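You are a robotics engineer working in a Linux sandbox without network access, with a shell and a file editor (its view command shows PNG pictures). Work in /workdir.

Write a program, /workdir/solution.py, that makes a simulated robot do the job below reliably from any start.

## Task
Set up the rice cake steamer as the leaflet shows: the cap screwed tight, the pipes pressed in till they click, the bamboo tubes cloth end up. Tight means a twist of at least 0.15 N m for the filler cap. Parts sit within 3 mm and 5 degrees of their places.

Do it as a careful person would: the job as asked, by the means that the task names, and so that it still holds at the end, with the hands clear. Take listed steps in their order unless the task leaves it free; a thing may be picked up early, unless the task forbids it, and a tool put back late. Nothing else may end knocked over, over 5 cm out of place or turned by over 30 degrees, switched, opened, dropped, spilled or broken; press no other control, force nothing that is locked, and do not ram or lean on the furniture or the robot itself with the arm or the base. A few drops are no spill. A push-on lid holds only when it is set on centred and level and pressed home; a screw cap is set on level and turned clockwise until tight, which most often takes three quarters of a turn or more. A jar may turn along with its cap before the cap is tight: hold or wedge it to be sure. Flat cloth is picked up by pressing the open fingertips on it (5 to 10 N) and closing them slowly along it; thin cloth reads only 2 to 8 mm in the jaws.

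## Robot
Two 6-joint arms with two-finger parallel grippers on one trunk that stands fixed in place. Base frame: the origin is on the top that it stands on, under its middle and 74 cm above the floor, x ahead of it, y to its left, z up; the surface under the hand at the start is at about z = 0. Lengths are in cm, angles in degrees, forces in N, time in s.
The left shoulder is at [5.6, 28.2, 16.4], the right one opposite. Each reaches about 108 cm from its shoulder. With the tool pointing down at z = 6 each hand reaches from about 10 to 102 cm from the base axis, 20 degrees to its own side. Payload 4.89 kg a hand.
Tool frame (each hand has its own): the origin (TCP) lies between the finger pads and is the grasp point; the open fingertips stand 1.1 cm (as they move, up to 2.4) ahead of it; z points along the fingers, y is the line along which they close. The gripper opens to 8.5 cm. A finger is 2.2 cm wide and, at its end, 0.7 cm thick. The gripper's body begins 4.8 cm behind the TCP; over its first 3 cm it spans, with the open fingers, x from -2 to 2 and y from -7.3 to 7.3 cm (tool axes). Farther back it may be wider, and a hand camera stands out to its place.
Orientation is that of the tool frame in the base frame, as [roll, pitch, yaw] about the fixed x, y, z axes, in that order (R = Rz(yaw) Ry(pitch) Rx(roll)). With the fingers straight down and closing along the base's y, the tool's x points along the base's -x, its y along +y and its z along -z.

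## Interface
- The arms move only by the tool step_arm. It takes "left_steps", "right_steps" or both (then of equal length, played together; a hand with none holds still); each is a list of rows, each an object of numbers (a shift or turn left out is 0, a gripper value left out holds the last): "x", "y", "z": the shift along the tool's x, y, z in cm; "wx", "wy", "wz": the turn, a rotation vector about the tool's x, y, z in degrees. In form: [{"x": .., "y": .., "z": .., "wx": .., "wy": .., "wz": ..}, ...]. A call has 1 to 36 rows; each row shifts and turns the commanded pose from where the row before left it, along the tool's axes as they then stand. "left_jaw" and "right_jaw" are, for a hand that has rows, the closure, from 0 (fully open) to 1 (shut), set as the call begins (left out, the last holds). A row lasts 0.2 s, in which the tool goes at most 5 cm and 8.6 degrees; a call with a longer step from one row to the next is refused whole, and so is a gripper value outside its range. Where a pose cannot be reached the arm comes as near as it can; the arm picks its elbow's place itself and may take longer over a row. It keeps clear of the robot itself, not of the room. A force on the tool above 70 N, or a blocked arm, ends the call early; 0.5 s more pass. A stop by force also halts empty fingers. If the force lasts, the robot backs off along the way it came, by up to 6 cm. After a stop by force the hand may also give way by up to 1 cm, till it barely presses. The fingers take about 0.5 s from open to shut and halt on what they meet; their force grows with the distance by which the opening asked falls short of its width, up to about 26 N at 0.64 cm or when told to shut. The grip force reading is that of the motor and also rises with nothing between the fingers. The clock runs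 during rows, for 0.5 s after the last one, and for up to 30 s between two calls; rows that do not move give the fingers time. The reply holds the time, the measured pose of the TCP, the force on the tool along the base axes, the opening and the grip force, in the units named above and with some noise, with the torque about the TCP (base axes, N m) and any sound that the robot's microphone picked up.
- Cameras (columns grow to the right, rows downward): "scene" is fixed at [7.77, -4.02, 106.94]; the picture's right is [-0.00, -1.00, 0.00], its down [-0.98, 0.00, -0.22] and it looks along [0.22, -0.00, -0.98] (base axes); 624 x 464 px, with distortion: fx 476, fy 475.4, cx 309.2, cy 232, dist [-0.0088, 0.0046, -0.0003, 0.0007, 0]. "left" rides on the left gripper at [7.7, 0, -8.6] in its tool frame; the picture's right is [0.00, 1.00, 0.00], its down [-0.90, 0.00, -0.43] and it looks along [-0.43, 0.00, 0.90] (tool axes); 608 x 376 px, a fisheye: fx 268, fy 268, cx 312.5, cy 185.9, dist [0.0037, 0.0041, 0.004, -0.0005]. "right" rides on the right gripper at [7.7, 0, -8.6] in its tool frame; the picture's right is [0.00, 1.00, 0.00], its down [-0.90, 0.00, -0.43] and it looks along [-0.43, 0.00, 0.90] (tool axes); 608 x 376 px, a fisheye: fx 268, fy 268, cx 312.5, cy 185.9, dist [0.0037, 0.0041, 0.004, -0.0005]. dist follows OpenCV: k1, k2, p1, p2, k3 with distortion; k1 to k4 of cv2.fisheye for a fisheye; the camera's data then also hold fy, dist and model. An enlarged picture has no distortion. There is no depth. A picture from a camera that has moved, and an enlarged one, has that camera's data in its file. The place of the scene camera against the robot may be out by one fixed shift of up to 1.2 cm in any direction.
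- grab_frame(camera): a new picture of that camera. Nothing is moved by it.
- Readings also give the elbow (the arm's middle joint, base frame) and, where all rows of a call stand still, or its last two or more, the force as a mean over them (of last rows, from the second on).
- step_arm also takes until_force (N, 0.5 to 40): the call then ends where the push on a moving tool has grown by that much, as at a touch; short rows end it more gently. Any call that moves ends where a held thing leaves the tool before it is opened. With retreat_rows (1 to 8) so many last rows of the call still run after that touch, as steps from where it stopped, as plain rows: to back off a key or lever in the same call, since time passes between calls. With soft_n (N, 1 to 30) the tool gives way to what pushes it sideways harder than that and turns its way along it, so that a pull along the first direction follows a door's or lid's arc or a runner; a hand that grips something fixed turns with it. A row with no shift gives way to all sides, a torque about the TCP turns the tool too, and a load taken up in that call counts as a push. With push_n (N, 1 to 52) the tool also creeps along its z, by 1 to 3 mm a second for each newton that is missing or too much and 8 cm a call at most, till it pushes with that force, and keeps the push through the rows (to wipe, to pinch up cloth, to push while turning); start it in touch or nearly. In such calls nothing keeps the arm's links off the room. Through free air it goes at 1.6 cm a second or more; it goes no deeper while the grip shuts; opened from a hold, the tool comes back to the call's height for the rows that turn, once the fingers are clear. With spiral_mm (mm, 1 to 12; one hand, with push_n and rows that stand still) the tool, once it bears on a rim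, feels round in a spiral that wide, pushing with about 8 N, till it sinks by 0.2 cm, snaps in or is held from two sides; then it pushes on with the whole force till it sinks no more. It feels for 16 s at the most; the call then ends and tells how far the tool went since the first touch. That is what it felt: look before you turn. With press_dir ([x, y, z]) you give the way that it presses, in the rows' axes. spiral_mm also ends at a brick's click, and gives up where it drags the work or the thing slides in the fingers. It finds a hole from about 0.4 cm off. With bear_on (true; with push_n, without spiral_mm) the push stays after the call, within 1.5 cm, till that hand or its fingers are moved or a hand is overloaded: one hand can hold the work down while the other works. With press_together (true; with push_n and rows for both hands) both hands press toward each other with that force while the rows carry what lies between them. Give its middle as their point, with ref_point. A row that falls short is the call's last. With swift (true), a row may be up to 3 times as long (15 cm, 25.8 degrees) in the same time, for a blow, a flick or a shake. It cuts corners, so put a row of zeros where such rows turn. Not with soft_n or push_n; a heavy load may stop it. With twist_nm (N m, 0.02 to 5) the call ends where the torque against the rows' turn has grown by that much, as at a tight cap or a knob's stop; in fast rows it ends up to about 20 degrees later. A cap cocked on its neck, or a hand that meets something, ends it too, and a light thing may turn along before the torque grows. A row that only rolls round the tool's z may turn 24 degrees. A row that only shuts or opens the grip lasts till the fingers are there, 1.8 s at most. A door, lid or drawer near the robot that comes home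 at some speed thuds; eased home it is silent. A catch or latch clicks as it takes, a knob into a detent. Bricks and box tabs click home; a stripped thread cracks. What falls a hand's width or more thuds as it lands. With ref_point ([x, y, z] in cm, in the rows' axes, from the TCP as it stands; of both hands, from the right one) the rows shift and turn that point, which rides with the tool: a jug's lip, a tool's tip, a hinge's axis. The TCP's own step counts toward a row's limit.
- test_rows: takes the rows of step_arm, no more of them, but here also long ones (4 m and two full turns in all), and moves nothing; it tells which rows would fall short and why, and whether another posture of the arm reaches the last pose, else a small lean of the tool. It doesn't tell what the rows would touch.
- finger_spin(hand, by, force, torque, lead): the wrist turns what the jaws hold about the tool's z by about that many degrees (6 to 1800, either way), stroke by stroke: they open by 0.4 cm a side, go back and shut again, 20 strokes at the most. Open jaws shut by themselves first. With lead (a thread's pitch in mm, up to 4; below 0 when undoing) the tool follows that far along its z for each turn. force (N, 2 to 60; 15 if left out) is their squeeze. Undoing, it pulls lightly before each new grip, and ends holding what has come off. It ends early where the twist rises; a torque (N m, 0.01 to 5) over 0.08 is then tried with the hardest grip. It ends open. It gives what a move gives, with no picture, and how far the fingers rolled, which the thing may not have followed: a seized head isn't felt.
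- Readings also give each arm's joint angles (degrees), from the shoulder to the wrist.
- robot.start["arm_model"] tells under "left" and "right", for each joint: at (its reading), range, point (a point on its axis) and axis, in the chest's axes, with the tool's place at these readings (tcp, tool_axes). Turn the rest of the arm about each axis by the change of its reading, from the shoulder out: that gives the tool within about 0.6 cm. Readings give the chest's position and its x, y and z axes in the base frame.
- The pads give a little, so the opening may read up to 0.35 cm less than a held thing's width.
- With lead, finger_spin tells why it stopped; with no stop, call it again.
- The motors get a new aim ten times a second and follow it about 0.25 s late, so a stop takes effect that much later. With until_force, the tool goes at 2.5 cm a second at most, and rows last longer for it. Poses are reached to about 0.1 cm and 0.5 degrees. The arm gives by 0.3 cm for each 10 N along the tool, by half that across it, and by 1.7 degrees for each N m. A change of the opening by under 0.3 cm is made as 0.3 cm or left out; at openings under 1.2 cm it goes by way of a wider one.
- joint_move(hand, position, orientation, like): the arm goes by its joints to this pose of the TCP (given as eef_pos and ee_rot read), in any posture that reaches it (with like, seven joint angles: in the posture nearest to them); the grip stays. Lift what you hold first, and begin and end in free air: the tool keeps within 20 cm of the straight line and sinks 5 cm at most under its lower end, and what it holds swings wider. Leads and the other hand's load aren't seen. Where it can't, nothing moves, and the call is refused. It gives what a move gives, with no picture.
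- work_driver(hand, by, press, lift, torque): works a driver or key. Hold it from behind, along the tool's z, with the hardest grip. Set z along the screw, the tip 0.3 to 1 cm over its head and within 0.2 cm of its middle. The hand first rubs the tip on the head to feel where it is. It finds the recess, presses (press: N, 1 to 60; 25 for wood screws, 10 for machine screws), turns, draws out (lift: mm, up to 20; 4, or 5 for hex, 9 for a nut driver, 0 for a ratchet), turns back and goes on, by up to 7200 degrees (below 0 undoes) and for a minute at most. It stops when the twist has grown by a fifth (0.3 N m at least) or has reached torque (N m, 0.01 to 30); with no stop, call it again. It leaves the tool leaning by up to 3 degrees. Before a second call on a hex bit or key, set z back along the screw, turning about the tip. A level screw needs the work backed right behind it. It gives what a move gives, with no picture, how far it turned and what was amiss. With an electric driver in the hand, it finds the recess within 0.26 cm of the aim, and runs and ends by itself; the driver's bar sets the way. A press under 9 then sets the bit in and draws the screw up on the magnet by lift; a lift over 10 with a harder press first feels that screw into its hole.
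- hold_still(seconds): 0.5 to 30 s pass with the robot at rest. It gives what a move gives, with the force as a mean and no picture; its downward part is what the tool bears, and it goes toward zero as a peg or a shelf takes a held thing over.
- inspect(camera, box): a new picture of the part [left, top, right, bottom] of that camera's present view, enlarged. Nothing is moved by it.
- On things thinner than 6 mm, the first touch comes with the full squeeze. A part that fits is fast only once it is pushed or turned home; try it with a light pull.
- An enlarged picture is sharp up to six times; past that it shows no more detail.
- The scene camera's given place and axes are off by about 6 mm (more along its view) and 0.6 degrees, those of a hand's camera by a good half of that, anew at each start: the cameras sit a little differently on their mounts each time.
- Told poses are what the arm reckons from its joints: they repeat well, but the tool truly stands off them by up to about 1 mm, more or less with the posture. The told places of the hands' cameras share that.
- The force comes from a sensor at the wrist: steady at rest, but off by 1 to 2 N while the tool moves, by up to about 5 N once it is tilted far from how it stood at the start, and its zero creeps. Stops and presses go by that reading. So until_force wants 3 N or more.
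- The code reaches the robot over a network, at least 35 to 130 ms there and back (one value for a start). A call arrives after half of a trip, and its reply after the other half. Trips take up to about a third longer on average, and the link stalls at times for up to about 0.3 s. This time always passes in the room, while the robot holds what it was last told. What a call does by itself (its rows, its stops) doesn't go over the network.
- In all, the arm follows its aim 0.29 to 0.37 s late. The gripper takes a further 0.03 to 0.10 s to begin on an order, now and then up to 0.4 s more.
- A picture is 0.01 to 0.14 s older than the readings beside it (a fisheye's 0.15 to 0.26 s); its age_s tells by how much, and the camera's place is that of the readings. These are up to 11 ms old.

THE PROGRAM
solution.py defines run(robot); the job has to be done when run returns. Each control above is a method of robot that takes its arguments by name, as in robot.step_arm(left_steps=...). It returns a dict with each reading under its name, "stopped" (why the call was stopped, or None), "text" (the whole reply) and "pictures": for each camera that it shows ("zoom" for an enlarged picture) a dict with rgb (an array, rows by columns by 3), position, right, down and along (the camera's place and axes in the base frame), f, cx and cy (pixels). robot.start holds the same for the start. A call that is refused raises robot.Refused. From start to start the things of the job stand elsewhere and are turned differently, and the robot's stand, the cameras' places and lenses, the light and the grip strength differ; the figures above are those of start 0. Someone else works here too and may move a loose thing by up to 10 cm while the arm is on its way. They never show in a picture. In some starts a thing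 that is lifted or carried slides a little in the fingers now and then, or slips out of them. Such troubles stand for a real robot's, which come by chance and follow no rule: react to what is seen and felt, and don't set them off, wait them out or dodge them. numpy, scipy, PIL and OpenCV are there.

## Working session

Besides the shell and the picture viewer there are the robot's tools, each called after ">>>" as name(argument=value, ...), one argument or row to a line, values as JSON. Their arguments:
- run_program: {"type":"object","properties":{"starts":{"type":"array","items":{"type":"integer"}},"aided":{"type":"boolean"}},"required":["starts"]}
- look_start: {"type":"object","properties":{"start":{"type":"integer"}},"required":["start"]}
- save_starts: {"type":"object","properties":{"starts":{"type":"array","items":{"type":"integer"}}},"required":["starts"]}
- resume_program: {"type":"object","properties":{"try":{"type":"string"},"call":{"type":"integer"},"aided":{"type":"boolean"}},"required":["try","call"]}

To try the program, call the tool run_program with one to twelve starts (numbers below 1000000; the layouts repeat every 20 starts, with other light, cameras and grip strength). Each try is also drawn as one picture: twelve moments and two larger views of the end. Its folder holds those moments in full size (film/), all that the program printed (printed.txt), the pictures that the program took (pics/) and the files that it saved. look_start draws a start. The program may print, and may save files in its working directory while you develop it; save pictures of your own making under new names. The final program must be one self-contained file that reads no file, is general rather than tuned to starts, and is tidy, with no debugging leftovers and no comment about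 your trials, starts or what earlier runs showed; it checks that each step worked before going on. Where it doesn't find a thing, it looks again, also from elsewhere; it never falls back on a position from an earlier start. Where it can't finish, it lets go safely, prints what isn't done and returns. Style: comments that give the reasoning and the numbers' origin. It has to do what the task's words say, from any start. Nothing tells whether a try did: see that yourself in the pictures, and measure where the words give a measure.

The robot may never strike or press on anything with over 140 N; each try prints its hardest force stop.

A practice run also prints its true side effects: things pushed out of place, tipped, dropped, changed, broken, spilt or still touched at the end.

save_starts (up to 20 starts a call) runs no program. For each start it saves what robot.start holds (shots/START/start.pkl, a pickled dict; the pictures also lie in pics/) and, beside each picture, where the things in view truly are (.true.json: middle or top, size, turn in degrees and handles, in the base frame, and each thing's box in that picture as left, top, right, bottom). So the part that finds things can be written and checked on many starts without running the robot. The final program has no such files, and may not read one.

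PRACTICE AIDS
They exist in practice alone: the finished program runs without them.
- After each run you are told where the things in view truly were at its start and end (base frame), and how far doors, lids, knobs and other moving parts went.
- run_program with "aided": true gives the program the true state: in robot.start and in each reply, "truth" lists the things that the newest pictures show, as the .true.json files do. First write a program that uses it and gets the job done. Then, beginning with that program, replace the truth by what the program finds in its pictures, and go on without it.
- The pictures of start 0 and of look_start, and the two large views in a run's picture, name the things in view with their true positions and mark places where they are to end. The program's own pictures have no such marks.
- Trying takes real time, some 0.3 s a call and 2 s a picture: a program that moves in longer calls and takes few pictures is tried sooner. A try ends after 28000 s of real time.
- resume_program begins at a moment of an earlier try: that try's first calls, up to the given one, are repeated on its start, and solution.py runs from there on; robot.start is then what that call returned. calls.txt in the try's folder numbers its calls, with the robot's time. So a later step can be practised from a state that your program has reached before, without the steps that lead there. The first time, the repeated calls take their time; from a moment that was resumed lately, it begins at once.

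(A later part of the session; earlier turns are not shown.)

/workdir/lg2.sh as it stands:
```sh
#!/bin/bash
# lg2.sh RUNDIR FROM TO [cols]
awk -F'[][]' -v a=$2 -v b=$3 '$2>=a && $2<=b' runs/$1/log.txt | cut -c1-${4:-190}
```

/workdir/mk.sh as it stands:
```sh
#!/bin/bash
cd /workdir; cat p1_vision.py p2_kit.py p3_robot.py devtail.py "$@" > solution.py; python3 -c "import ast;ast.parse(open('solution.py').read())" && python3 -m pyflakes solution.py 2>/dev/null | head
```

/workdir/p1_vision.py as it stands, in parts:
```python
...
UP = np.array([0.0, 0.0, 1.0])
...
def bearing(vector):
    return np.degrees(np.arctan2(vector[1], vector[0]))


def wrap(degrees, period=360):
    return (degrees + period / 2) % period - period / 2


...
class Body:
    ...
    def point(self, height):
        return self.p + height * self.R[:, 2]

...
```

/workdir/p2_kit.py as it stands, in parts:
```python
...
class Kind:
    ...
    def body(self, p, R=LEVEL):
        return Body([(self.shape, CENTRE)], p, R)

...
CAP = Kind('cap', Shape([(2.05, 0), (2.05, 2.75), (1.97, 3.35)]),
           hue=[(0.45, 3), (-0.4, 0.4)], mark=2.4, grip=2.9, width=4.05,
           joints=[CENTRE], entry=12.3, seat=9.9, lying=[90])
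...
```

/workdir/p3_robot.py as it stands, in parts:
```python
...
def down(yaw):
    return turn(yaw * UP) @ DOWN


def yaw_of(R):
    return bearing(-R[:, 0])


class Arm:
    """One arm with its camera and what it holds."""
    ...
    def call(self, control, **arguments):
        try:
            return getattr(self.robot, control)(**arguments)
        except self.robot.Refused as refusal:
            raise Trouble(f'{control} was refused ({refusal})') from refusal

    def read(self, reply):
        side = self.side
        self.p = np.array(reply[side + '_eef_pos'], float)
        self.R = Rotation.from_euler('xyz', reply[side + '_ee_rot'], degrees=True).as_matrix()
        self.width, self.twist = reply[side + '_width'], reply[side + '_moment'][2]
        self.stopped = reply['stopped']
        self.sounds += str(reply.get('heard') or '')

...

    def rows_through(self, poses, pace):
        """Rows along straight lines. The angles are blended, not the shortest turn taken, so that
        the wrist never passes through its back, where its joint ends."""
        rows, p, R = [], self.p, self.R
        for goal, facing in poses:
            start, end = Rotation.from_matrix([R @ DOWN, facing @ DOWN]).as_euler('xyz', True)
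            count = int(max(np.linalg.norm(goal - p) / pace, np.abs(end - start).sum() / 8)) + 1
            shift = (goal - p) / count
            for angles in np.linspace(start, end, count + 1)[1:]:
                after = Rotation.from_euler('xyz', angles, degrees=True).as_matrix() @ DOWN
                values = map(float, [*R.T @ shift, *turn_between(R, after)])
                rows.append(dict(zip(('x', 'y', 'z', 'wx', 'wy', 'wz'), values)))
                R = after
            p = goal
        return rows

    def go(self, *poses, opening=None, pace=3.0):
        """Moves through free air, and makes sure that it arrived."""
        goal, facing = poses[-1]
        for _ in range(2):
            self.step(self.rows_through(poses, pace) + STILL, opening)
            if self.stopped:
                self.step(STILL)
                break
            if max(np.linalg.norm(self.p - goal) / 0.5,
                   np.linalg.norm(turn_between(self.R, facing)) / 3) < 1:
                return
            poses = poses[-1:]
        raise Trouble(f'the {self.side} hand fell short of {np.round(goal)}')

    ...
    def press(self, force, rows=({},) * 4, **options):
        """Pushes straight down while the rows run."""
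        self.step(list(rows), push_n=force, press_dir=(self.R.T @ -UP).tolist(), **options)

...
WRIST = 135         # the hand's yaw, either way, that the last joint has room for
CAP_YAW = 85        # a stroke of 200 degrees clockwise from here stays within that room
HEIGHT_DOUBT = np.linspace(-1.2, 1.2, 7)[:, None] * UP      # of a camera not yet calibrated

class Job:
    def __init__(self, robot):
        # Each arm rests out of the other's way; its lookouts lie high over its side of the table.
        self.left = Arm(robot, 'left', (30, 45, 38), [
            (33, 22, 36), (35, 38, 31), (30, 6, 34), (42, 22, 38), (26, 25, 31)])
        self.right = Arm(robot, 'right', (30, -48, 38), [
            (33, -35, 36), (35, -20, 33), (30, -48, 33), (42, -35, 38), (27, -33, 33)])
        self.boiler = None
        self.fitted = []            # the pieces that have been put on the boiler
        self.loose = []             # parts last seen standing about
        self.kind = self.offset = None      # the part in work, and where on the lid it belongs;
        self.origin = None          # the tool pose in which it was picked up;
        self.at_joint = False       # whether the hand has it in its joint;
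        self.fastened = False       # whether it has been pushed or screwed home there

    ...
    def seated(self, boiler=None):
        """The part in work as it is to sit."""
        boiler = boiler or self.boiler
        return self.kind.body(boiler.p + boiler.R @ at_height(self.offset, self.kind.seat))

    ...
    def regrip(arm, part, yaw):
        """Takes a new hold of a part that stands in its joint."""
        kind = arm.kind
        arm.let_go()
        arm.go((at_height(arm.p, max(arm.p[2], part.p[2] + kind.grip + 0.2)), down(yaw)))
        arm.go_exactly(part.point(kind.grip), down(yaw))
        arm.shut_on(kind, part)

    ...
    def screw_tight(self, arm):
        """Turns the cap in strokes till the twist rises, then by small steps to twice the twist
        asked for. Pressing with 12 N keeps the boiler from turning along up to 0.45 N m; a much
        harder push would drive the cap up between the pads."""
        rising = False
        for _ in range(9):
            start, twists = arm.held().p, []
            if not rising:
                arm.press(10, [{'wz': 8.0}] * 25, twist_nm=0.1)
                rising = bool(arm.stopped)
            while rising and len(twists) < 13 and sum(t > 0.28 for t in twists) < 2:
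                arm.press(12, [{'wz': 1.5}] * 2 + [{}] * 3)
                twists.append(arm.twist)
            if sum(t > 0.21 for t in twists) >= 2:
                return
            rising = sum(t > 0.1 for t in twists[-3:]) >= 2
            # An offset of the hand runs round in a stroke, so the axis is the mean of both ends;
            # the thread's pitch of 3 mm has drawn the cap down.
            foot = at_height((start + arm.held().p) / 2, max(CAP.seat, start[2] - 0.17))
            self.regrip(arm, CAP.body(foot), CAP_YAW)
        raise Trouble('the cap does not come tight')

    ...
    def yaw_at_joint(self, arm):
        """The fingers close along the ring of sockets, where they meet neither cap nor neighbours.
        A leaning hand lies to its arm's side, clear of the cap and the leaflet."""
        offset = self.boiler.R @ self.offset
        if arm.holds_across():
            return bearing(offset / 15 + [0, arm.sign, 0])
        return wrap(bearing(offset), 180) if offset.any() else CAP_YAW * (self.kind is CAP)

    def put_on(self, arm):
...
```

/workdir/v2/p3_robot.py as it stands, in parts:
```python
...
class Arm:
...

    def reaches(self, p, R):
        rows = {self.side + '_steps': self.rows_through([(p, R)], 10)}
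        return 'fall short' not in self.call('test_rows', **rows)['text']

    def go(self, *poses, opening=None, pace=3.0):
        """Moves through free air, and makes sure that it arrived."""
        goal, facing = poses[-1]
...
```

```bash
cd /workdir && python3 - <<'EOF'
def edit(name, pairs):
    s=open(name).read()
    for a,b in pairs:
        assert s.count(a)==1,(name,a,s.count(a))
        s=s.replace(a,b)
    open(name,'w').write(s)
edit('p3_robot.py',[
("    def rows_through(self, poses, pace):","    def rows_through(self, poses, pace, sweep=8):"),
("np.abs(end - start).sum() / 8)) + 1","np.abs(end - start).sum() / sweep)) + 1"),
("""    def go(self, *poses,""",
'''    def reaches(self, p, R):
        """Whether the hand could come down to this pose without meeting the robot itself."""
        rows = self.rows_through([(p + 15 * UP, R), (p, R)], pace=10, sweep=30)
        return 'fall short' not in self.call('test_rows', **{self.side + '_steps': rows})['text']

    def go(self, *poses,'''),
("""        # Each arm rests out of the other's way; its lookouts lie high over its side of the table.
        self.left = Arm(robot, 'left', (30, 45, 38), [""",
"""        # Each arm rests well forward on its own side, which swings its shoulder away from the
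        # boiler and so out of the other hand's way. Its lookouts lie high over its tray.
        self.left = Arm(robot, 'left', (46, 45, 38), ["""),
("Arm(robot, 'right', (30, -48, 38), [","Arm(robot, 'right', (46, -46, 38), ["),
("""CAP_YAW = 85        # a stroke of 200 degrees clockwise from here stays within that room
""","""STROKE = 85, -115   # the yaws between which the cap is turned, well within that room
"""),
("""                arm.press(10, [{'wz': 8.0}] * 25, twist_nm=0.1)
""","""                arm.press(10, [{'wz': 8.0}] * round((yaw_of(arm.R) - STROKE[1]) / 8), twist_nm=0.1)
"""),
("self.regrip(arm, CAP.body(foot), CAP_YAW)","self.regrip(arm, CAP.body(foot), self.yaw_at_joint(arm))"),
("""        return wrap(bearing(offset), 180) if offset.any() else CAP_YAW * (self.kind is CAP)
""","""        # The other arm's shoulder may be in the way of the camera, most of all at a yaw of 50.
        # That is tested with room to spare, as a hand that is held back cannot press.
        p = self.seated().point(self.kind.grip) - [0.7, 0.7 * arm.sign, 1.5]
        if self.kind is CAP:
            return STROKE[0] if arm.reaches(p, down(50)) else 0
        yaw = wrap(bearing(offset), 180) if offset.any() else 0
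        reverse = wrap(yaw + 180)
        return reverse if abs(reverse) < WRIST and not arm.reaches(p, down(yaw)) else yaw
"""),
])
EOF
awk 'length>100{print FILENAME": "FNR": "length}' p1_vision.py p2_kit.py p3_robot.py; grep -n CAP_YAW p3_robot.py
cat > ex16.py <<'EOF'
Arm.reaches = lambda self, p, R: False
EOF
./mk.sh ex16.py
```

```text
(no output)
```

>>> run_program(
  starts=[70,71,72],
  aided=true,
)

```text
start 70: the program ran to its end; ended at 661 s after 392 calls; force stops 0; side effects: none; picture: runs/044_start70/film.png
truly, at the start (base frame, cm): tin boiler middle [31.1, -13.9, 5.5], turned -95.0 degrees; bamboo tube middle [30.6, -36.1, 6.4], turned -83.0 degrees; bamboo tube middle [31.8, -44.5, 6.4], turned -83.0 degrees; bamboo tube middle [32.9, -52.9, 6.4], turned -83.0 degrees; filler sieve middle [27.3, 13.5, 2.1], turned -97.0 degrees; steam pipe middle [39.8, 25.7, 3.1], turned -97.0 degrees; steam pipe middle [38.8, 17.2, 3.1], turned -97.0 degrees; steam pipe middle [37.8, 8.8, 3.1], turned -97.0 degrees; filler cap middle [28.4, 23.5, 2.1], turned -97.0 degrees; steamer leaflet middle [60.6, -13.4, 13.3], turned -90.0 degrees; beige parts tray middle [34.8, 17.7, 0.8], turned -97.0 degrees
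truly, at the end (base frame, cm): tin boiler middle [31.1, -14.0, 5.5], turned -97.0 degrees; bamboo tube middle [28.8, -8.4, 16.1], turned 1.0 degrees; bamboo tube middle [27.5, -18.7, 16.1], turned 150.0 degrees; bamboo tube middle [37.1, -14.7, 16.1], turned -118.0 degrees; steam pipe middle [37.1, -14.7, 11.2], turned -104.0 degrees; steam pipe middle [28.8, -8.5, 11.2], turned 16.0 degrees; steam pipe middle [27.5, -18.8, 11.2], turned 135.0 degrees; filler cap middle [31.1, -14.0, 11.6], turned 81.0 degrees; yellow t-shirt middle [46.0, 48.3, 2.6], its own corners (two of the hem, then the upper outer ends) [[42.5, 50.0, 0.2], [41.1, 48.1, 0.2], [45.9, 39.6, 0.1], [37.3, 58.0, 0.1]], the middle of its top edge [47.0, 53.6, 0.2], 24% lying open; beige peg tray middle [31.8, -44.5, 1.1], turned -83.0 degrees
The steamer is set up.

start 71: the program ran to its end; ended at 640 s after 371 calls; force stops 0; side effects: none; picture: runs/044_start71/film.png
truly, at the start (base frame, cm): tin boiler middle [32.6, -8.0, 5.5], turned -90.0 degrees; bamboo tube middle [32.8, -29.6, 6.4], turned -87.0 degrees; bamboo tube middle [33.2, -38.1, 6.4], turned -87.0 degrees; bamboo tube middle [33.6, -46.6, 6.4], turned -87.0 degrees; filler sieve middle [26.1, 20.1, 2.1], turned -102.0 degrees; steam pipe middle [39.7, 31.0, 3.1], turned -102.0 degrees; steam pipe middle [37.9, 22.7, 3.1], turned -102.0 degrees; steam pipe middle [36.1, 14.4, 3.1], turned -102.0 degrees; filler cap middle [28.2, 29.9, 2.1], turned -102.0 degrees; steamer leaflet middle [60.6, -8.4, 13.3], turned -90.0 degrees; beige parts tray middle [34.0, 23.5, 0.8], turned -102.0 degrees; yellow t-shirt middle [46.0, 53.3, 2.6], its own corners (two of the hem, then the upper outer ends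) [[42.5, 55.0, 0.2], [41.1, 53.1, 0.2], [45.9, 44.6, 0.1], [37.3, 63.0, 0.1]], the middle of its top edge [47.0, 58.6, 0.2], 24% lying open; beige peg tray middle [33.2, -38.1, 1.1], turned -87.0 degrees
truly, at the end (base frame, cm): tin boiler middle [32.5, -8.1, 5.5], turned -94.0 degrees; bamboo tube middle [29.2, -13.2, 16.1], turned 149.0 degrees; bamboo tube middle [38.5, -8.5, 16.1], turned -131.0 degrees; bamboo tube middle [29.8, -2.7, 16.1], turned -12.0 degrees; steam pipe middle [29.2, -13.1, 11.2], turned 135.0 degrees; steam pipe middle [38.5, -8.5, 11.2], turned -106.0 degrees; steam pipe middle [29.8, -2.8, 11.2], turned 14.0 degrees; filler cap middle [32.5, -8.1, 11.6], turned 75.0 degrees; yellow t-shirt middle [46.0, 53.3, 2.6], its own corners (two of the hem, then the upper outer ends) [[42.5, 55.0, 0.2], [41.1, 53.1, 0.2], [45.9, 44.6, 0.1], [37.3, 63.0, 0.1]], the middle of its top edge [47.0, 58.6, 0.2], 24% lying open; beige peg tray middle [33.2, -38.1, 1.1], turned -87.0 degrees
The steamer is set up.

start 72: the program ran to its end; ended at 646 s after 376 calls; force stops 0; side effects: none; picture: runs/044_start72/film.png
truly, at the start (base frame, cm): tin boiler middle [33.7, -8.8, 5.5], turned -88.0 degrees; bamboo tube middle [31.8, -31.9, 6.4], turned -94.0 degrees; bamboo tube middle [31.3, -40.4, 6.4], turned -94.0 degrees; bamboo tube middle [30.7, -48.9, 6.4], turned -94.0 degrees; filler sieve middle [28.1, 18.3, 2.1], turned -101.0 degrees; steam pipe middle [41.4, 29.5, 3.1], turned -101.0 degrees; steam pipe middle [39.8, 21.2, 3.1], turned -101.0 degrees; steam pipe middle [38.3, 12.8, 3.1], turned -101.0 degrees; filler cap middle [29.9, 28.1, 2.1], turned -101.0 degrees; steamer leaflet middle [60.6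, -8.4, 13.3], turned -90.0 degrees; beige parts tray middle [35.9, 21.9, 0.8], turned -101.0 degrees; yellow t-shirt middle [46.0, 53.3, 2.6], its own corners (two of the hem, then the upper outer ends) [[42.5, 55.0, 0.2], [41.1, 53.1, 0.2], [45.9, 44.6, 0.1], [37.3, 63.0, 0.1]], the middle of its top edge [47.0, 58.6, 0.2], 24% lying open
truly, at the end (base frame, cm): tin boiler middle [33.5, -8.9, 5.5], turned -88.0 degrees; bamboo tube middle [30.7, -14.1, 16.1], turned 147.0 degrees; bamboo tube middle [30.4, -3.8, 16.1], turned -12.0 degrees; bamboo tube middle [39.5, -8.7, 16.1], turned -94.0 degrees; steam pipe middle [39.5, -8.7, 11.2], turned -99.0 degrees; steam pipe middle [30.7, -14.2, 11.2], turned 142.0 degrees; steam pipe middle [30.4, -3.8, 11.2], turned 21.0 degrees; filler cap middle [33.5, -8.9, 11.6], turned 79.0 degrees; yellow t-shirt middle [46.0, 53.3, 2.6], its own corners (two of the hem, then the upper outer ends) [[42.5, 55.0, 0.2], [41.1, 53.1, 0.2], [45.9, 44.6, 0.1], [37.3, 63.0, 0.1]], the middle of its top edge [47.0, 58.6, 0.2], 24% lying open; beige peg tray middle [31.3, -40.4, 1.1], turned -94.0 degrees
The steamer is set up.
```

```bash
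cd /workdir && python3 st.py 044
./mk.sh
```

```text
044_start70 ok 8 twist 0.58 F 23 ['[261]spiral', '[288]tube dz 0.7 dx -0.2', '[306]tube dz -0.4 dx -0.0', '[308]spiral', '[334]tube dz 0.4 dx -0.0']
044_start71 ok 8 twist 0.61 F 25 ['[158]pipe dz 0.6 dx 0.1']
044_start72 ok 8 twist 0.49 F 23 ['[252]spiral', '[320]tube dz 0.6 dx -0.1']
```

>>> run_program(
  starts=[90,81,80,84,89,96,77,79],
  aided=true,
)

```text
start 90: the program ran to its end; ended at 609 s after 358 calls; force stops 0; side effects: none; picture: runs/045_start90/film.png
truly, at the start (base frame, cm): tin boiler middle [31.1, -13.9, 5.5], turned -95.0 degrees; bamboo tube middle [30.6, -36.1, 6.4], turned -83.0 degrees; bamboo tube middle [31.8, -44.5, 6.4], turned -83.0 degrees; bamboo tube middle [32.9, -52.9, 6.4], turned -83.0 degrees; filler sieve middle [27.3, 13.5, 2.1], turned -97.0 degrees; steam pipe middle [39.8, 25.7, 3.1], turned -97.0 degrees; steam pipe middle [38.8, 17.2, 3.1], turned -97.0 degrees; steam pipe middle [37.8, 8.8, 3.1], turned -97.0 degrees; filler cap middle [28.4, 23.5, 2.1], turned -97.0 degrees; steamer leaflet middle [60.6, -13.4, 13.3], turned -90.0 degrees; beige parts tray middle [34.8, 17.7, 0.8], turned -97.0 degrees; yellow t-shirt middle [46.0, 48.3, 2.6], its own corners (two of the hem, then the upper outer ends) [[42.5, 50.0, 0.2], [41.1, 48.1, 0.2], [45.9, 39.6, 0.1], [37.3, 58.0, 0.1]], the middle of its top edge [47.0, 53.6, 0.2], 24% lying open; beige peg tray middle [31.8, -44.5, 1.1], turned -83.0 degrees
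truly, at the end (base frame, cm): tin boiler middle [31.1, -14.0, 5.5], turned -95.0 degrees; bamboo tube middle [37.1, -14.5, 16.1], turned -87.0 degrees; bamboo tube middle [28.6, -8.6, 16.1], turned 173.0 degrees; bamboo tube middle [27.7, -18.9, 16.1], turned -27.0 degrees; steam pipe middle [28.6, -8.5, 11.2], turned -162.0 degrees; steam pipe middle [37.1, -14.5, 11.2], turned -103.0 degrees; steam pipe middle [27.7, -18.9, 11.2], turned -42.0 degrees; filler cap middle [31.1, -14.0, 11.6], turned 168.0 degrees; yellow t-shirt middle [46.0, 48.3, 2.6], its own corners (two of the hem, then the upper outer ends) [[42.5, 50.0, 0.2], [41.1, 48.1, 0.2], [45.9, 39.6, 0.1], [37.3, 58.0, 0.1]], the middle of its top edge [47.0, 53.6, 0.2], 24% lying open; beige peg tray middle [31.8, -44.5, 1.1], turned -83.0 degrees
The steamer is set up.

start 81: the program ran to its end; ended at 592 s after 353 calls; force stops 0; side effects: none; picture: runs/045_start81/film.png
truly, at the start (base frame, cm): tin boiler middle [29.7, -12.4, 5.5], turned -88.0 degrees; bamboo tube middle [32.8, -32.5, 6.4], turned -90.0 degrees; bamboo tube middle [32.9, -41.0, 6.4], turned -90.0 degrees; bamboo tube middle [32.9, -49.5, 6.4], turned -90.0 degrees; filler sieve middle [27.3, 14.5, 2.1], turned -98.0 degrees; steam pipe middle [40.2, 26.2, 3.1], turned -98.0 degrees; steam pipe middle [38.9, 17.8, 3.1], turned -98.0 degrees; steam pipe middle [37.7, 9.4, 3.1], turned -98.0 degrees; filler cap middle [28.8, 24.3, 2.1], turned -98.0 degrees; steamer leaflet middle [60.6, -13.4, 13.3], turned -90.0 degrees; beige parts tray middle [35.0, 18.4, 0.8], turned -98.0 degrees; beige peg tray middle [32.9, -41.0, 1.1], turned -90.0 degrees; yellow t-shirt middle [46.0, 48.3,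 2.6], its own corners (two of the hem, then the upper outer ends) [[42.5, 50.0, 0.2], [41.1, 48.1, 0.2], [45.9, 39.6, 0.1], [37.3, 58.0, 0.1]], the middle of its top edge [47.0, 53.6, 0.2], 24% lying open
truly, at the end (base frame, cm): tin boiler middle [29.7, -12.4, 5.5], turned -88.0 degrees; bamboo tube middle [26.9, -17.7, 16.1], turned -19.0 degrees; bamboo tube middle [35.8, -12.2, 16.1], turned -124.0 degrees; bamboo tube middle [26.6, -7.3, 16.1], turned 172.0 degrees; steam pipe middle [35.7, -12.2, 11.2], turned -97.0 degrees; steam pipe middle [26.9, -17.7, 11.2], turned -38.0 degrees; steam pipe middle [26.6, -7.3, 11.2], turned -157.0 degrees; filler cap middle [29.7, -12.4, 11.6], turned 166.0 degrees; yellow t-shirt middle [46.0, 48.3, 2.6], its own corners (two of the hem, then the upper outer ends) [[42.5, 50.0, 0.2], [41.1, 48.1, 0.2], [45.9, 39.6, 0.1], [37.3, 58.0, 0.1]], the middle of its top edge [47.0, 53.6, 0.2], 24% lying open; beige peg tray middle [32.9, -41.0, 1.1], turned -90.0 degrees
the sieve slipped out of the fingers; trying again
The steamer is set up.

start 80: the program ran to its end; ended at 602 s after 350 calls; force stops 0; side effects: none; picture: runs/045_start80/film.png
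truly, at the start (base frame, cm): tin boiler middle [28.2, -9.5, 5.5], turned -90.0 degrees; bamboo tube middle [34.0, -29.0, 6.4], turned -90.0 degrees; bamboo tube middle [34.0, -37.5, 6.4], turned -90.0 degrees; bamboo tube middle [34.0, -46.0, 6.4], turned -90.0 degrees; filler sieve middle [27.0, 20.8, 2.1], turned -100.0 degrees; steam pipe middle [40.1, 32.2, 3.1], turned -100.0 degrees; steam pipe middle [38.7, 23.8, 3.1], turned -100.0 degrees; steam pipe middle [37.2, 15.4, 3.1], turned -100.0 degrees; filler cap middle [28.7, 30.6, 2.1], turned -100.0 degrees; steamer leaflet middle [60.6, -8.4, 13.3], turned -90.0 degrees; yellow t-shirt middle [46.0, 53.3, 2.6], its own corners (two of the hem, then the upper outer ends) [[42.5, 55.0, 0.2], [41.1, 53.1, 0.2], [45.9, 44.6, 0.1], [37.3, 63.0, 0.1]], the middle of its top edge [47.0, 58.6, 0.2], 24% lying open; beige peg tray middle [34.0, -37.5, 1.1], turned -90.0 degrees
truly, at the end (base frame, cm): tin boiler middle [28.1, -9.5, 5.5], turned -90.0 degrees; bamboo tube middle [25.0, -14.7, 16.1], turned -31.0 degrees; bamboo tube middle [34.1, -9.5, 16.1], turned -130.0 degrees; bamboo tube middle [25.1, -4.3, 16.1], turned 169.0 degrees; steam pipe middle [25.0, -14.7, 11.2], turned -41.0 degrees; steam pipe middle [34.1, -9.5, 11.2], turned -101.0 degrees; steam pipe middle [25.1, -4.3, 11.2], turned -161.0 degrees; filler cap middle [28.1, -9.5, 11.6], turned 165.0 degrees; yellow t-shirt middle [46.0, 53.3, 2.6], its own corners (two of the hem, then the upper outer ends) [[42.5, 55.0, 0.2], [41.1, 53.1, 0.2], [45.9, 44.6, 0.1], [37.3, 63.0, 0.1]], the middle of its top edge [47.0, 58.6, 0.2], 24% lying open; beige peg tray middle [34.0, -37.5, 1.1], turned -90.0 degrees; beige parts tray middle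 [34.8, 24.5, 0.8], turned -100.0 degrees
The steamer is set up.

start 84: the program ran to its end; ended at 577 s after 352 calls; force stops 0; side effects: none; picture: runs/045_start84/film.png
truly, at the start (base frame, cm): tin boiler middle [28.9, -8.9, 5.5], turned -88.0 degrees; bamboo tube middle [29.7, -31.9, 6.4], turned -79.0 degrees; bamboo tube middle [31.3, -40.2, 6.4], turned -79.0 degrees; bamboo tube middle [32.8, -48.6, 6.4], turned -79.0 degrees; filler sieve middle [28.1, 18.8, 2.1], turned -102.0 degrees; steam pipe middle [41.7, 29.7, 3.1], turned -102.0 degrees; steam pipe middle [39.9, 21.4, 3.1], turned -102.0 degrees; steam pipe middle [38.2, 13.1, 3.1], turned -102.0 degrees; filler cap middle [30.2, 28.6, 2.1], turned -102.0 degrees; steamer leaflet middle [60.6, -8.4, 13.3], turned -90.0 degrees; yellow t-shirt middle [46.0, 53.3, 2.6], its own corners (two of the hem, then the upper outer ends) [[42.5, 55.0, 0.2], [41.1, 53.1, 0.2], [45.9, 44.6, 0.1], [37.3, 63.0, 0.1]], the middle of its top edge [47.0, 58.6, 0.2], 24% lying open; beige parts tray middle [36.0, 22.2, 0.8], turned -102.0 degrees; beige peg tray middle [31.3, -40.2, 1.1], turned -79.0 degrees
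truly, at the end (base frame, cm): tin boiler middle [28.9, -9.0, 5.5], turned -88.0 degrees; bamboo tube middle [26.1, -14.3, 16.1], turned -17.0 degrees; bamboo tube middle [34.9, -8.8, 16.1], turned -58.0 degrees; bamboo tube middle [25.8, -3.9, 16.1], turned -97.0 degrees; steam pipe middle [26.1, -14.3, 11.2], turned -40.0 degrees; steam pipe middle [25.7, -3.9, 11.2], turned -160.0 degrees; steam pipe middle [34.9, -8.8, 11.2], turned -100.0 degrees; filler cap middle [28.9, -9.0, 11.6], turned 163.0 degrees; yellow t-shirt middle [46.0, 53.3, 2.6], its own corners (two of the hem, then the upper outer ends) [[42.5, 55.0, 0.2], [41.1, 53.1, 0.2], [45.9, 44.6, 0.1], [37.3, 63.0, 0.1]], the middle of its top edge [47.0, 58.6, 0.2], 24% lying open; beige peg tray middle [31.3, -40.2, 1.1], turned -79.0 degrees; beige parts tray middle [36.0, 22.2, 0.8], turned -102.0 degrees
The steamer is set up.

start 89: the program ran to its end; ended at 633 s after 367 calls; force stops 0; side effects: none; picture: runs/045_start89/film.png
truly, at the start (base frame, cm): tin boiler middle [31.1, -12.7, 5.5], turned -93.0 degrees; bamboo tube middle [31.5, -35.4, 6.4], turned -90.0 degrees; bamboo tube middle [31.5, -43.9, 6.4], turned -90.0 degrees; bamboo tube middle [31.4, -52.4, 6.4], turned -90.0 degrees; filler sieve middle [25.4, 15.2, 2.1], turned -101.0 degrees; steam pipe middle [38.8, 26.4, 3.1], turned -101.0 degrees; steam pipe middle [37.1, 18.0, 3.1], turned -101.0 degrees; steam pipe middle [35.5, 9.7, 3.1], turned -101.0 degrees; filler cap middle [27.3, 25.1, 2.1], turned -101.0 degrees; steamer leaflet middle [60.6, -13.4, 13.3], turned -90.0 degrees; beige parts tray middle [33.2, 18.8, 0.8], turned -101.0 degrees; beige peg tray middle [31.5, -43.9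, 1.1], turned -90.0 degrees; yellow t-shirt middle [46.0, 48.3, 2.6], its own corners (two of the hem, then the upper outer ends) [[42.5, 50.0, 0.2], [41.1, 48.1, 0.2], [45.9, 39.6, 0.1], [37.3, 58.0, 0.1]], the middle of its top edge [47.0, 53.6, 0.2], 24% lying open
truly, at the end (base frame, cm): tin boiler middle [31.0, -12.7, 5.5], turned -93.0 degrees; bamboo tube middle [27.7, -17.7, 16.1], turned -35.0 degrees; bamboo tube middle [28.3, -7.3, 16.1], turned 166.0 degrees; bamboo tube middle [37.0, -13.0, 16.1], turned -94.0 degrees; steam pipe middle [27.7, -17.7, 11.2], turned -46.0 degrees; steam pipe middle [37.0, -13.0, 11.2], turned -105.0 degrees; steam pipe middle [28.3, -7.3, 11.2], turned -165.0 degrees; filler cap middle [31.0, -12.7, 11.6], turned 164.0 degrees; yellow t-shirt middle [46.0, 48.3, 2.6], its own corners (two of the hem, then the upper outer ends) [[42.5, 50.0, 0.2], [41.1, 48.1, 0.2], [45.9, 39.6, 0.1], [37.3, 58.0, 0.1]], the middle of its top edge [47.0, 53.6, 0.2], 24% lying open; beige peg tray middle [31.5, -43.9, 1.1], turned -90.0 degrees
The steamer is set up.

start 96: the program ran to its end; ended at 639 s after 378 calls; force stops 0; side effects: none; picture: runs/045_start96/film.png
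truly, at the start (base frame, cm): tin boiler middle [28.8, -7.5, 5.5], turned -91.0 degrees; bamboo tube middle [32.0, -30.4, 6.4], turned -96.0 degrees; bamboo tube middle [31.1, -38.9, 6.4], turned -96.0 degrees; bamboo tube middle [30.1, -47.3, 6.4], turned -96.0 degrees; filler sieve middle [26.1, 20.1, 2.1], turned -102.0 degrees; steam pipe middle [39.7, 31.0, 3.1], turned -102.0 degrees; steam pipe middle [37.9, 22.7, 3.1], turned -102.0 degrees; steam pipe middle [36.1, 14.4, 3.1], turned -102.0 degrees; filler cap middle [28.2, 29.9, 2.1], turned -102.0 degrees; steamer leaflet middle [60.5, -7.8, 13.3], turned -90.0 degrees; yellow t-shirt middle [46.0, 53.3, 2.6], its own corners (two of the hem, then the upper outer ends) [[42.5, 55.0, 0.2], [41.1, 53.1, 0.2], [45.9, 44.6, 0.1], [37.3, 63.0, 0.1]], the middle of its top edge [47.0, 58.6, 0.2], 24% lying open
truly, at the end (base frame, cm): tin boiler middle [29.0, -7.3, 5.5], turned -91.0 degrees; bamboo tube middle [25.9, -12.5, 16.1], turned -56.0 degrees; bamboo tube middle [35.0, -7.3, 16.1], turned -138.0 degrees; bamboo tube middle [26.1, -2.1, 16.1], turned 156.0 degrees; steam pipe middle [26.0, -2.0, 11.2], turned -162.0 degrees; steam pipe middle [25.9, -12.5, 11.2], turned -42.0 degrees; steam pipe middle [35.0, -7.3, 11.2], turned -102.0 degrees; filler cap middle [29.0, -7.3, 11.6], turned 164.0 degrees; yellow t-shirt middle [46.0, 53.3, 2.6], its own corners (two of the hem, then the upper outer ends) [[42.5, 55.0, 0.2], [41.1, 53.1, 0.2], [45.9, 44.6, 0.1], [37.3, 63.0, 0.1]], the middle of its top edge [47.0, 58.6, 0.2], 24% lying open; beige peg tray middle [31.1, -38.9, 1.1], turned -96.0 degrees; beige parts tray middle [34.0, 23.5, 0.8], turned -102.0 degrees
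The steamer is set up.

start 77: the program ran to its end; ended at 585 s after 360 calls; force stops 0; side effects: none; picture: runs/045_start77/film.png
truly, at the start (base frame, cm): tin boiler middle [36.0, 1.7, 5.5], turned -85.0 degrees; bamboo tube middle [37.0, -18.7, 6.4], turned -89.0 degrees; bamboo tube middle [37.1, -27.2, 6.4], turned -89.0 degrees; bamboo tube middle [37.3, -35.7, 6.4], turned -89.0 degrees; filler sieve middle [31.1, 30.1, 2.1], turned -102.0 degrees; steam pipe middle [44.7, 41.0, 3.1], turned -102.0 degrees; steam pipe middle [42.9, 32.7, 3.1], turned -102.0 degrees; steam pipe middle [41.1, 24.4, 3.1], turned -102.0 degrees; filler cap middle [33.2, 39.9, 2.1], turned -102.0 degrees; steamer leaflet middle [65.1, 3.1, 13.3], turned -91.0 degrees; yellow t-shirt middle [51.0, 63.3, 2.6], its own corners (two of the hem, then the upper outer ends) [[47.5, 65.0, 0.2], [46.1, 63.1, 0.2], [50.9, 54.6, 0.1], [42.3, 73.0, 0.1]], the middle of its top edge [52.0, 68.6, 0.2], 24% lying open; beige parts tray middle [39.0, 33.5, 0.8], turned -102.0 degrees; beige peg tray middle [37.1, -27.2, 1.1], turned -89.0 degrees
truly, at the end (base frame, cm): tin boiler middle [36.0, 1.6, 5.5], turned -85.0 degrees; bamboo tube middle [32.6, 6.5, 16.1], turned 176.0 degrees; bamboo tube middle [42.0, 2.2, 16.1], turned -84.0 degrees; bamboo tube middle [33.5, -3.7, 16.1], turned -24.0 degrees; steam pipe middle [33.5, -3.8, 11.2], turned -37.0 degrees; steam pipe middle [42.0, 2.1, 11.2], turned -97.0 degrees; steam pipe middle [32.6, 6.6, 11.2], turned -157.0 degrees; filler cap middle [36.0, 1.6, 11.6], turned 164.0 degrees; beige parts tray middle [39.0, 33.6, 0.8], turned -102.0 degrees; yellow t-shirt middle [51.0, 63.3, 2.6], its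 own corners (two of the hem, then the upper outer ends) [[47.5, 65.0, 0.2], [46.1, 63.1, 0.2], [50.9, 54.6, 0.1], [42.3, 73.0, 0.1]], the middle of its top edge [52.0, 68.6, 0.2], 24% lying open; beige peg tray middle [37.1, -27.2, 1.1], turned -89.0 degrees
The steamer is set up.

start 79: the program ran to its end; ended at 595 s after 369 calls; force stops 0; side effects: none; picture: runs/045_start79/film.png
truly, at the start (base frame, cm): tin boiler middle [37.8, -3.6, 5.5], turned -93.0 degrees; bamboo tube middle [36.5, -25.0, 6.4], turned -91.0 degrees; bamboo tube middle [36.4, -33.5, 6.4], turned -91.0 degrees; bamboo tube middle [36.3, -42.0, 6.4], turned -91.0 degrees; filler sieve middle [31.6, 21.6, 2.1], turned -93.0 degrees; steam pipe middle [43.3, 34.4, 3.1], turned -93.0 degrees; steam pipe middle [42.8, 25.9, 3.1], turned -93.0 degrees; steam pipe middle [42.4, 17.5, 3.1], turned -93.0 degrees; filler cap middle [32.1, 31.5, 2.1], turned -93.0 degrees; beige parts tray middle [38.8, 26.2, 0.8], turned -93.0 degrees; steamer leaflet middle [65.6, -3.4, 13.3], turned -90.0 degrees; yellow t-shirt middle [51.0, 58.3, 2.6], its own corners (two of the hem, then the upper outer ends) [[47.5, 60.0, 0.2], [46.1, 58.1, 0.2], [50.9, 49.6, 0.1], [42.3, 68.0, 0.1]], the middle of its top edge [52.0, 63.6, 0.2], 24% lying open; beige peg tray middle [36.4, -33.5, 1.1], turned -91.0 degrees
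truly, at the end (base frame, cm): tin boiler middle [37.9, -3.8, 5.5], turned -94.0 degrees; bamboo tube middle [43.9, -4.2, 16.1], turned -116.0 degrees; bamboo tube middle [34.5, -8.7, 16.1], turned -42.0 degrees; bamboo tube middle [35.3, 1.6, 16.1], turned 168.0 degrees; steam pipe middle [35.3, 1.6, 11.2], turned -157.0 degrees; steam pipe middle [43.8, -4.2, 11.2], turned -98.0 degrees; steam pipe middle [34.5, -8.7, 11.2], turned -39.0 degrees; filler cap middle [37.9, -3.8, 11.6], turned 170.0 degrees; yellow t-shirt middle [51.0, 58.3, 2.6], its own corners (two of the hem, then the upper outer ends) [[47.5, 60.0, 0.2], [46.1, 58.1, 0.2], [50.9, 49.6, 0.1], [42.3, 68.0, 0.1]], the middle of its top edge [52.0, 63.6, 0.2], 24% lying open; beige peg tray middle [36.4, -33.5, 1.1], turned -91.0 degrees; beige parts tray middle [38.8, 26.2, 0.8], turned -93.0 degrees
The steamer is set up.
```

```bash
cd /workdir && python3 st.py 045; ./lg2.sh 045_start81 34 70 200 | cut -c1-200
```

```text
045_start77 ok 8 twist 0.41 F 24 []
045_start79 ok 8 twist 0.74 F 22 ['[165]spiral', '[268]tube dz 0.6 dx 0.1']
045_start80 ok 8 twist 0.51 F 23 []
045_start81 ok 8 twist 0.6 F 23 ['[40]!the sieve slipped out of the fingers']
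045_start84 ok 8 twist 0.36 F 23 ['[182]pipe dz 0.4 dx 0.1']
045_start89 ok 8 twist 0.4 F 24 []
045_start90 ok 8 twist 0.57 F 24 []
045_start96 ok 8 twist 0.42 F 23 ['[368]spiral']
[34]   fit 1 pin_down from sc 0.36 p [27.36 14.46  0.33] tilt 0.6 sc 0.55 ev 67 sieve err [ 0.08 -0.03 -0.07] ttilt 0 tfoot 0.4 tyaw -98.0
[35]    step l 4 {'left_jaw': 1.0} [27.46, 14.44, 5.13] [179.8, 0.2, 180.0] F [0.1, 0.7, 0.8] Mz 0.02 w 1.2 42.7 
[36]    step l 6 {} [27.47, 14.45, 7.58] [179.8, 0.2, 180.0] F [0.2, -0.1, -0.3] Mz 0.0 w 1.2 43.5 
[36] pick sieve grasp [0.12 0.   4.8 ] [-0.01  0.   -1.  ]
[37]    step l 16 {} [29.83, -12.31, 19.64] [-179.9, 0.4, 180.0] F [0.4, 0.3, 1.3] Mz 0.01 w 1.15 42.7 
[38]   fit 1 look_at_held from sc 0.00 p [ 29.7  -12.36  14.72] tilt 1.3 sc 0.52 ev 44 sieve err [ 0.14  0.04 -0.08] ttilt 0 tfoot 14.8 tyaw -101.0
[38]   fit 1 look_at_held from sc 0.41 p [ 29.7  -12.36  14.68] tilt 1.8 sc 0.53 ev 46 sieve err [ 0.16  0.04 -0.12] ttilt 0 tfoot 14.8 tyaw -101.0
[38] look_at_held sieve grasp [ 0.16 -0.04  4.92] axis [-1.65 -0.08] p [ 29.7  -12.36  14.72] tilt 1.3 sc 0.52 ev 44 sieve err [ 0.14  0.04 -0.08] ttilt 0 tfoot 14.8 tyaw -101.0
[39]   fit 2 compare from sc 0.57 p [ 29.74 -12.34  -0.06] tilt 0.1 sc 0.60 ev 199 err [ 0.04  0.06 -0.06] yawerr -0.6 tyaw -88.0
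[39] compare sieve [-0.04 -0.    5.93]
[40]    step l 6 {'until_force': 6} [29.81, -12.32, 17.41] [-179.9, 1.5, -180.0] F [0.5, 0.2, 0.5] Mz 0.02 w 0.0 31.6 ['stopped in row 6 (left hand): the held thing left the tool; the comman']
[40] TROUBLE in install the sieve slipped out of the fingers
[41]    step l 4 {'left_jaw': 0.6470588235294117} [29.81, -12.32, 17.41] [-179.9, 1.5, -180.0] F [0.3, 0.3, 0.6] Mz 0.0 w 2.99 0.0 
[42]    step l 3 {} [29.81, -12.32, 17.42] [-179.9, 1.5, -180.0] F [0.3, 0.3, 0.8] Mz 0.01 w 2.99 0.0 
[42] back_off False
[43]    step l 8 {'left_jaw': 0.0} [29.71, -12.24, 29.56] [179.9, 0.0, 180.0] F [-0.1, -0.3, 0.2] Mz 0.01 w 8.51 0.0 
[44]   fit 1 pin_down_boiler from sc 0.56 p [ 29.76 -12.35  -0.02] tilt 0.1 sc 0.60 ev 244 err [ 0.06  0.05 -0.02] yawerr -0.5 tyaw -88.0
[44] survey p [ 29.76 -12.35  -0.02] tilt 0.1 sc 0.60 ev 244 err [ 0.06  0.05 -0.02] yawerr -0.5 tyaw -88.0
[45]   fit 1 examine from sc 0.56 p [ 29.82 -12.34   8.76] tilt 0.4 sc 0.66 ev 77 sieve err [ 0.02  0.05 -0.14] ttilt 0 tfoot 8.9 tyaw -101.0
[45] examine sieve right True p [ 29.82 -12.34   8.76] tilt 0.4 sc 0.66 ev 77 sieve err [ 0.02  0.05 -0.14] ttilt 0 tfoot 8.9 tyaw -101.0
[45] install sieve OK
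[46]    step l 17 {'left_jaw': 0.0} [32.98, 21.89, 36.1] [-179.9, 0.0, 179.9] F [0.8, -1.0, 0.7] Mz 0.0 w 8.51 0.1 
[48]   fit 1 pin_down from sc 0.69 p [28.73 24.43  0.42] tilt 0.2 sc 0.56 ev 62 cap err [-0.07  0.12 -0.01] ttilt 0 tfoot 0.4 tyaw -98.0
[48] find_standing ('p [28.73 24.43  0.42] tilt 0.2 sc 0.56 ev 62 cap err [-0.07  0.12 -0.01] ttilt 0 tfoot 0.4 tyaw -98.0', ())
[49]    step l 10 {'left_jaw': 0.3058823529411765} [28.72, 24.45, 16.73] [-179.9, 0.0, 179.9] F [0.0, -0.3, 0.2] Mz 0.02 w 5.91 0.1 
[50]    step l 21 {'until_force': 6} [28.7, 24.48, 7.7] [179.6, 0.1, 179.9] F [0.9, 0.2, 1.0] Mz 0.02 w 5.91 0.1 
[51]    step l 2 {} [28.71, 24.48, 7.71] [179.6, 0.2, 179.9] F [1.4, -0.1, 1.3] Mz 0.02 w 5.91 0.0 
[52]   fit 1 pin_down from sc 0.51 p [28.8  24.39  0.41] tilt 0.4 sc 0.49 ev 50 cap err [-0.01  0.09 -0.02] ttilt 0 tfoot 0.4 tyaw -98.0
[53]    step l 3 {} [28.75, 24.35, 7.67] [179.6, 0.2, 179.9] F [1.6, -0.2, 1.0] Mz 0.03 w 5.91 0.0 
[54]    step l 10 {'until_force': 6} [28.76, 24.34, 3.25] [180.0, -0.1, 179.9] F [0.7, 0.0, 0.8] Mz 0.0 w 5.91 0.0 
[55]    step l 2 {} [28.76, 24.34, 3.26] [-179.9, -0.1, 179.9] F [0.7, 0.3, 0.8] Mz 0.01 w 5.91 0.2 
[56]   fit 1 pin_down from sc 0.45 p [28.82 24.38  0.39] tilt 0.5 sc 0.45 ev 41 cap err [ 0.01  0.08 -0.03] ttilt 0 tfoot 0.4 tyaw -98.0
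[57]    step l 4 {'left_jaw': 1.0} [28.76, 24.34, 3.27] [-179.9, -0.1, -179.6] F [-0.2, 0.7, 0.9] Mz 0.01 w 4.05 42.3 
[58]    step l 6 {} [28.7, 24.36, 5.77] [-179.9, -0.1, -179.6] F [1.4, -0.4, -0.1] Mz 0.0 w 4.05 43.0 
[58] pick cap grasp [-0.07  0.    2.87] [ 0.01 -0.   -1.  ]
[60]    step l 20 {} [29.74, -12.37, 19.1] [179.9, -0.5, -95.1] F [0.6, 0.0, -0.6] Mz 0.01 w 4.05 42.9 
[61]   fit 1 look_at_held from sc 0.00 p [ 29.74 -12.24  16.17] tilt 0.5 sc 0.46 ev 41 cap err [ 0.04  0.15 -0.06] ttilt 0 tfoot 16.2 tyaw -14.0
[61]   fit 1 look_at_held from sc 0.49 p [ 29.75 -12.2   16.08] tilt 0.3 sc 0.48 ev 47 cap err [ 0.05  0.19 -0.14] ttilt 0 tfoot 16.2 tyaw -14.0
[61] look_at_held cap grasp [-0.2  -0.    3.01] axis [0.82 0.04] p [ 29.75 -12.2   16.08] tilt 0.3 sc 0.48 ev 47 cap err [ 0.05  0.19 -0.14] ttilt 0 tfoot 16.2 tyaw -14.0
[62]   fit 2 compare from sc 0.52 p [ 29.74 -12.32  -0.01] tilt 0.3 sc 0.60 ev 222 err [ 0.04  0.08 -0.01] yawerr -0.5 tyaw -88.0
[62] compare cap [-0.01  0.08  6.19]
[63]    step l 5 {'until_force': 6} [29.77, -12.44, 16.89] [-179.9, -1.1, -95.2] F [0.1, 0.1, 0.6] Mz 0.03 w 4.05 42.8 
[64]    step l 2 {} [29.76, -12.44, 16.89] [-179.9, -1.1, -95.2] F [0.3, 0.2, 0.5] Mz 0.02 w 4.05 42.5 
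[65]   fit 1 look_at_held from sc 0.00 p [ 29.8  -12.33  13.89] tilt 0.5 sc 0.46 ev 44 cap err [-0.    0.19 -0.14] ttilt 1 tfoot 14.0 tyaw -14.0
[65]   fit 1 look_at_held from sc 0.47 p [ 29.8  -12.34  13.9 ] tilt 0.5 sc 0.46 ev 43 cap err [-0.    0.18 -0.13] ttilt 1 tfoot 14.0 tyaw -14.0
[65] look_at_held cap grasp [-0.17 -0.03  3.  ] axis [0.6  0.05] p [ 29.8  -12.33  13.89] tilt 0.5 sc 0.46 ev 44 cap err [-0.    0.19 -0.14] ttilt 1 tfoot 14.0 tyaw -14.0
[66]   fit 2 compare from sc 0.58 p [ 29.8  -12.29  -0.01] tilt 0.2 sc 0.61 ev 189 err [ 0.1   0.11 -0.01] yawerr -0.5 tyaw -88.0
[66] compare cap [ 0.03 -0.05  4.  ]
[67]    step l 3 {'until_force': 6} [29.68, -12.43, 15.84] [179.8, -0.5, -94.7] F [0.5, -0.3, 1.0] Mz 0.03 w 4.05 43.3 
[68]    step l 2 {} [29.68, -12.42, 15.85] [179.8, -0.5, -94.7] F [0.7, -0.2, 0.7] Mz 0.03 w 4.05 42.5 
[69]    step l 3 {} [29.68, -12.42, 15.85] [179.8, -0.5, -94.7] F [0.6, -0.3, 1.0] Mz 0.03 w 4.05 42.1 
[70]    step l 3 {} [29.76, -12.49, 15.81] [179.8, -0.5, -94.7] F [0.1, -0.3, 1.4] Mz 0.02 w 4.05 43.2 
```

```bash
cd /workdir && mkdir -p v3 && cp p1_vision.py p2_kit.py p3_robot.py v3/ && sed -i "s/^DROP = .*/DROP = 'pipe'/" ex12.py && ./mk.sh ex12.py
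```

```text
(no output)
```

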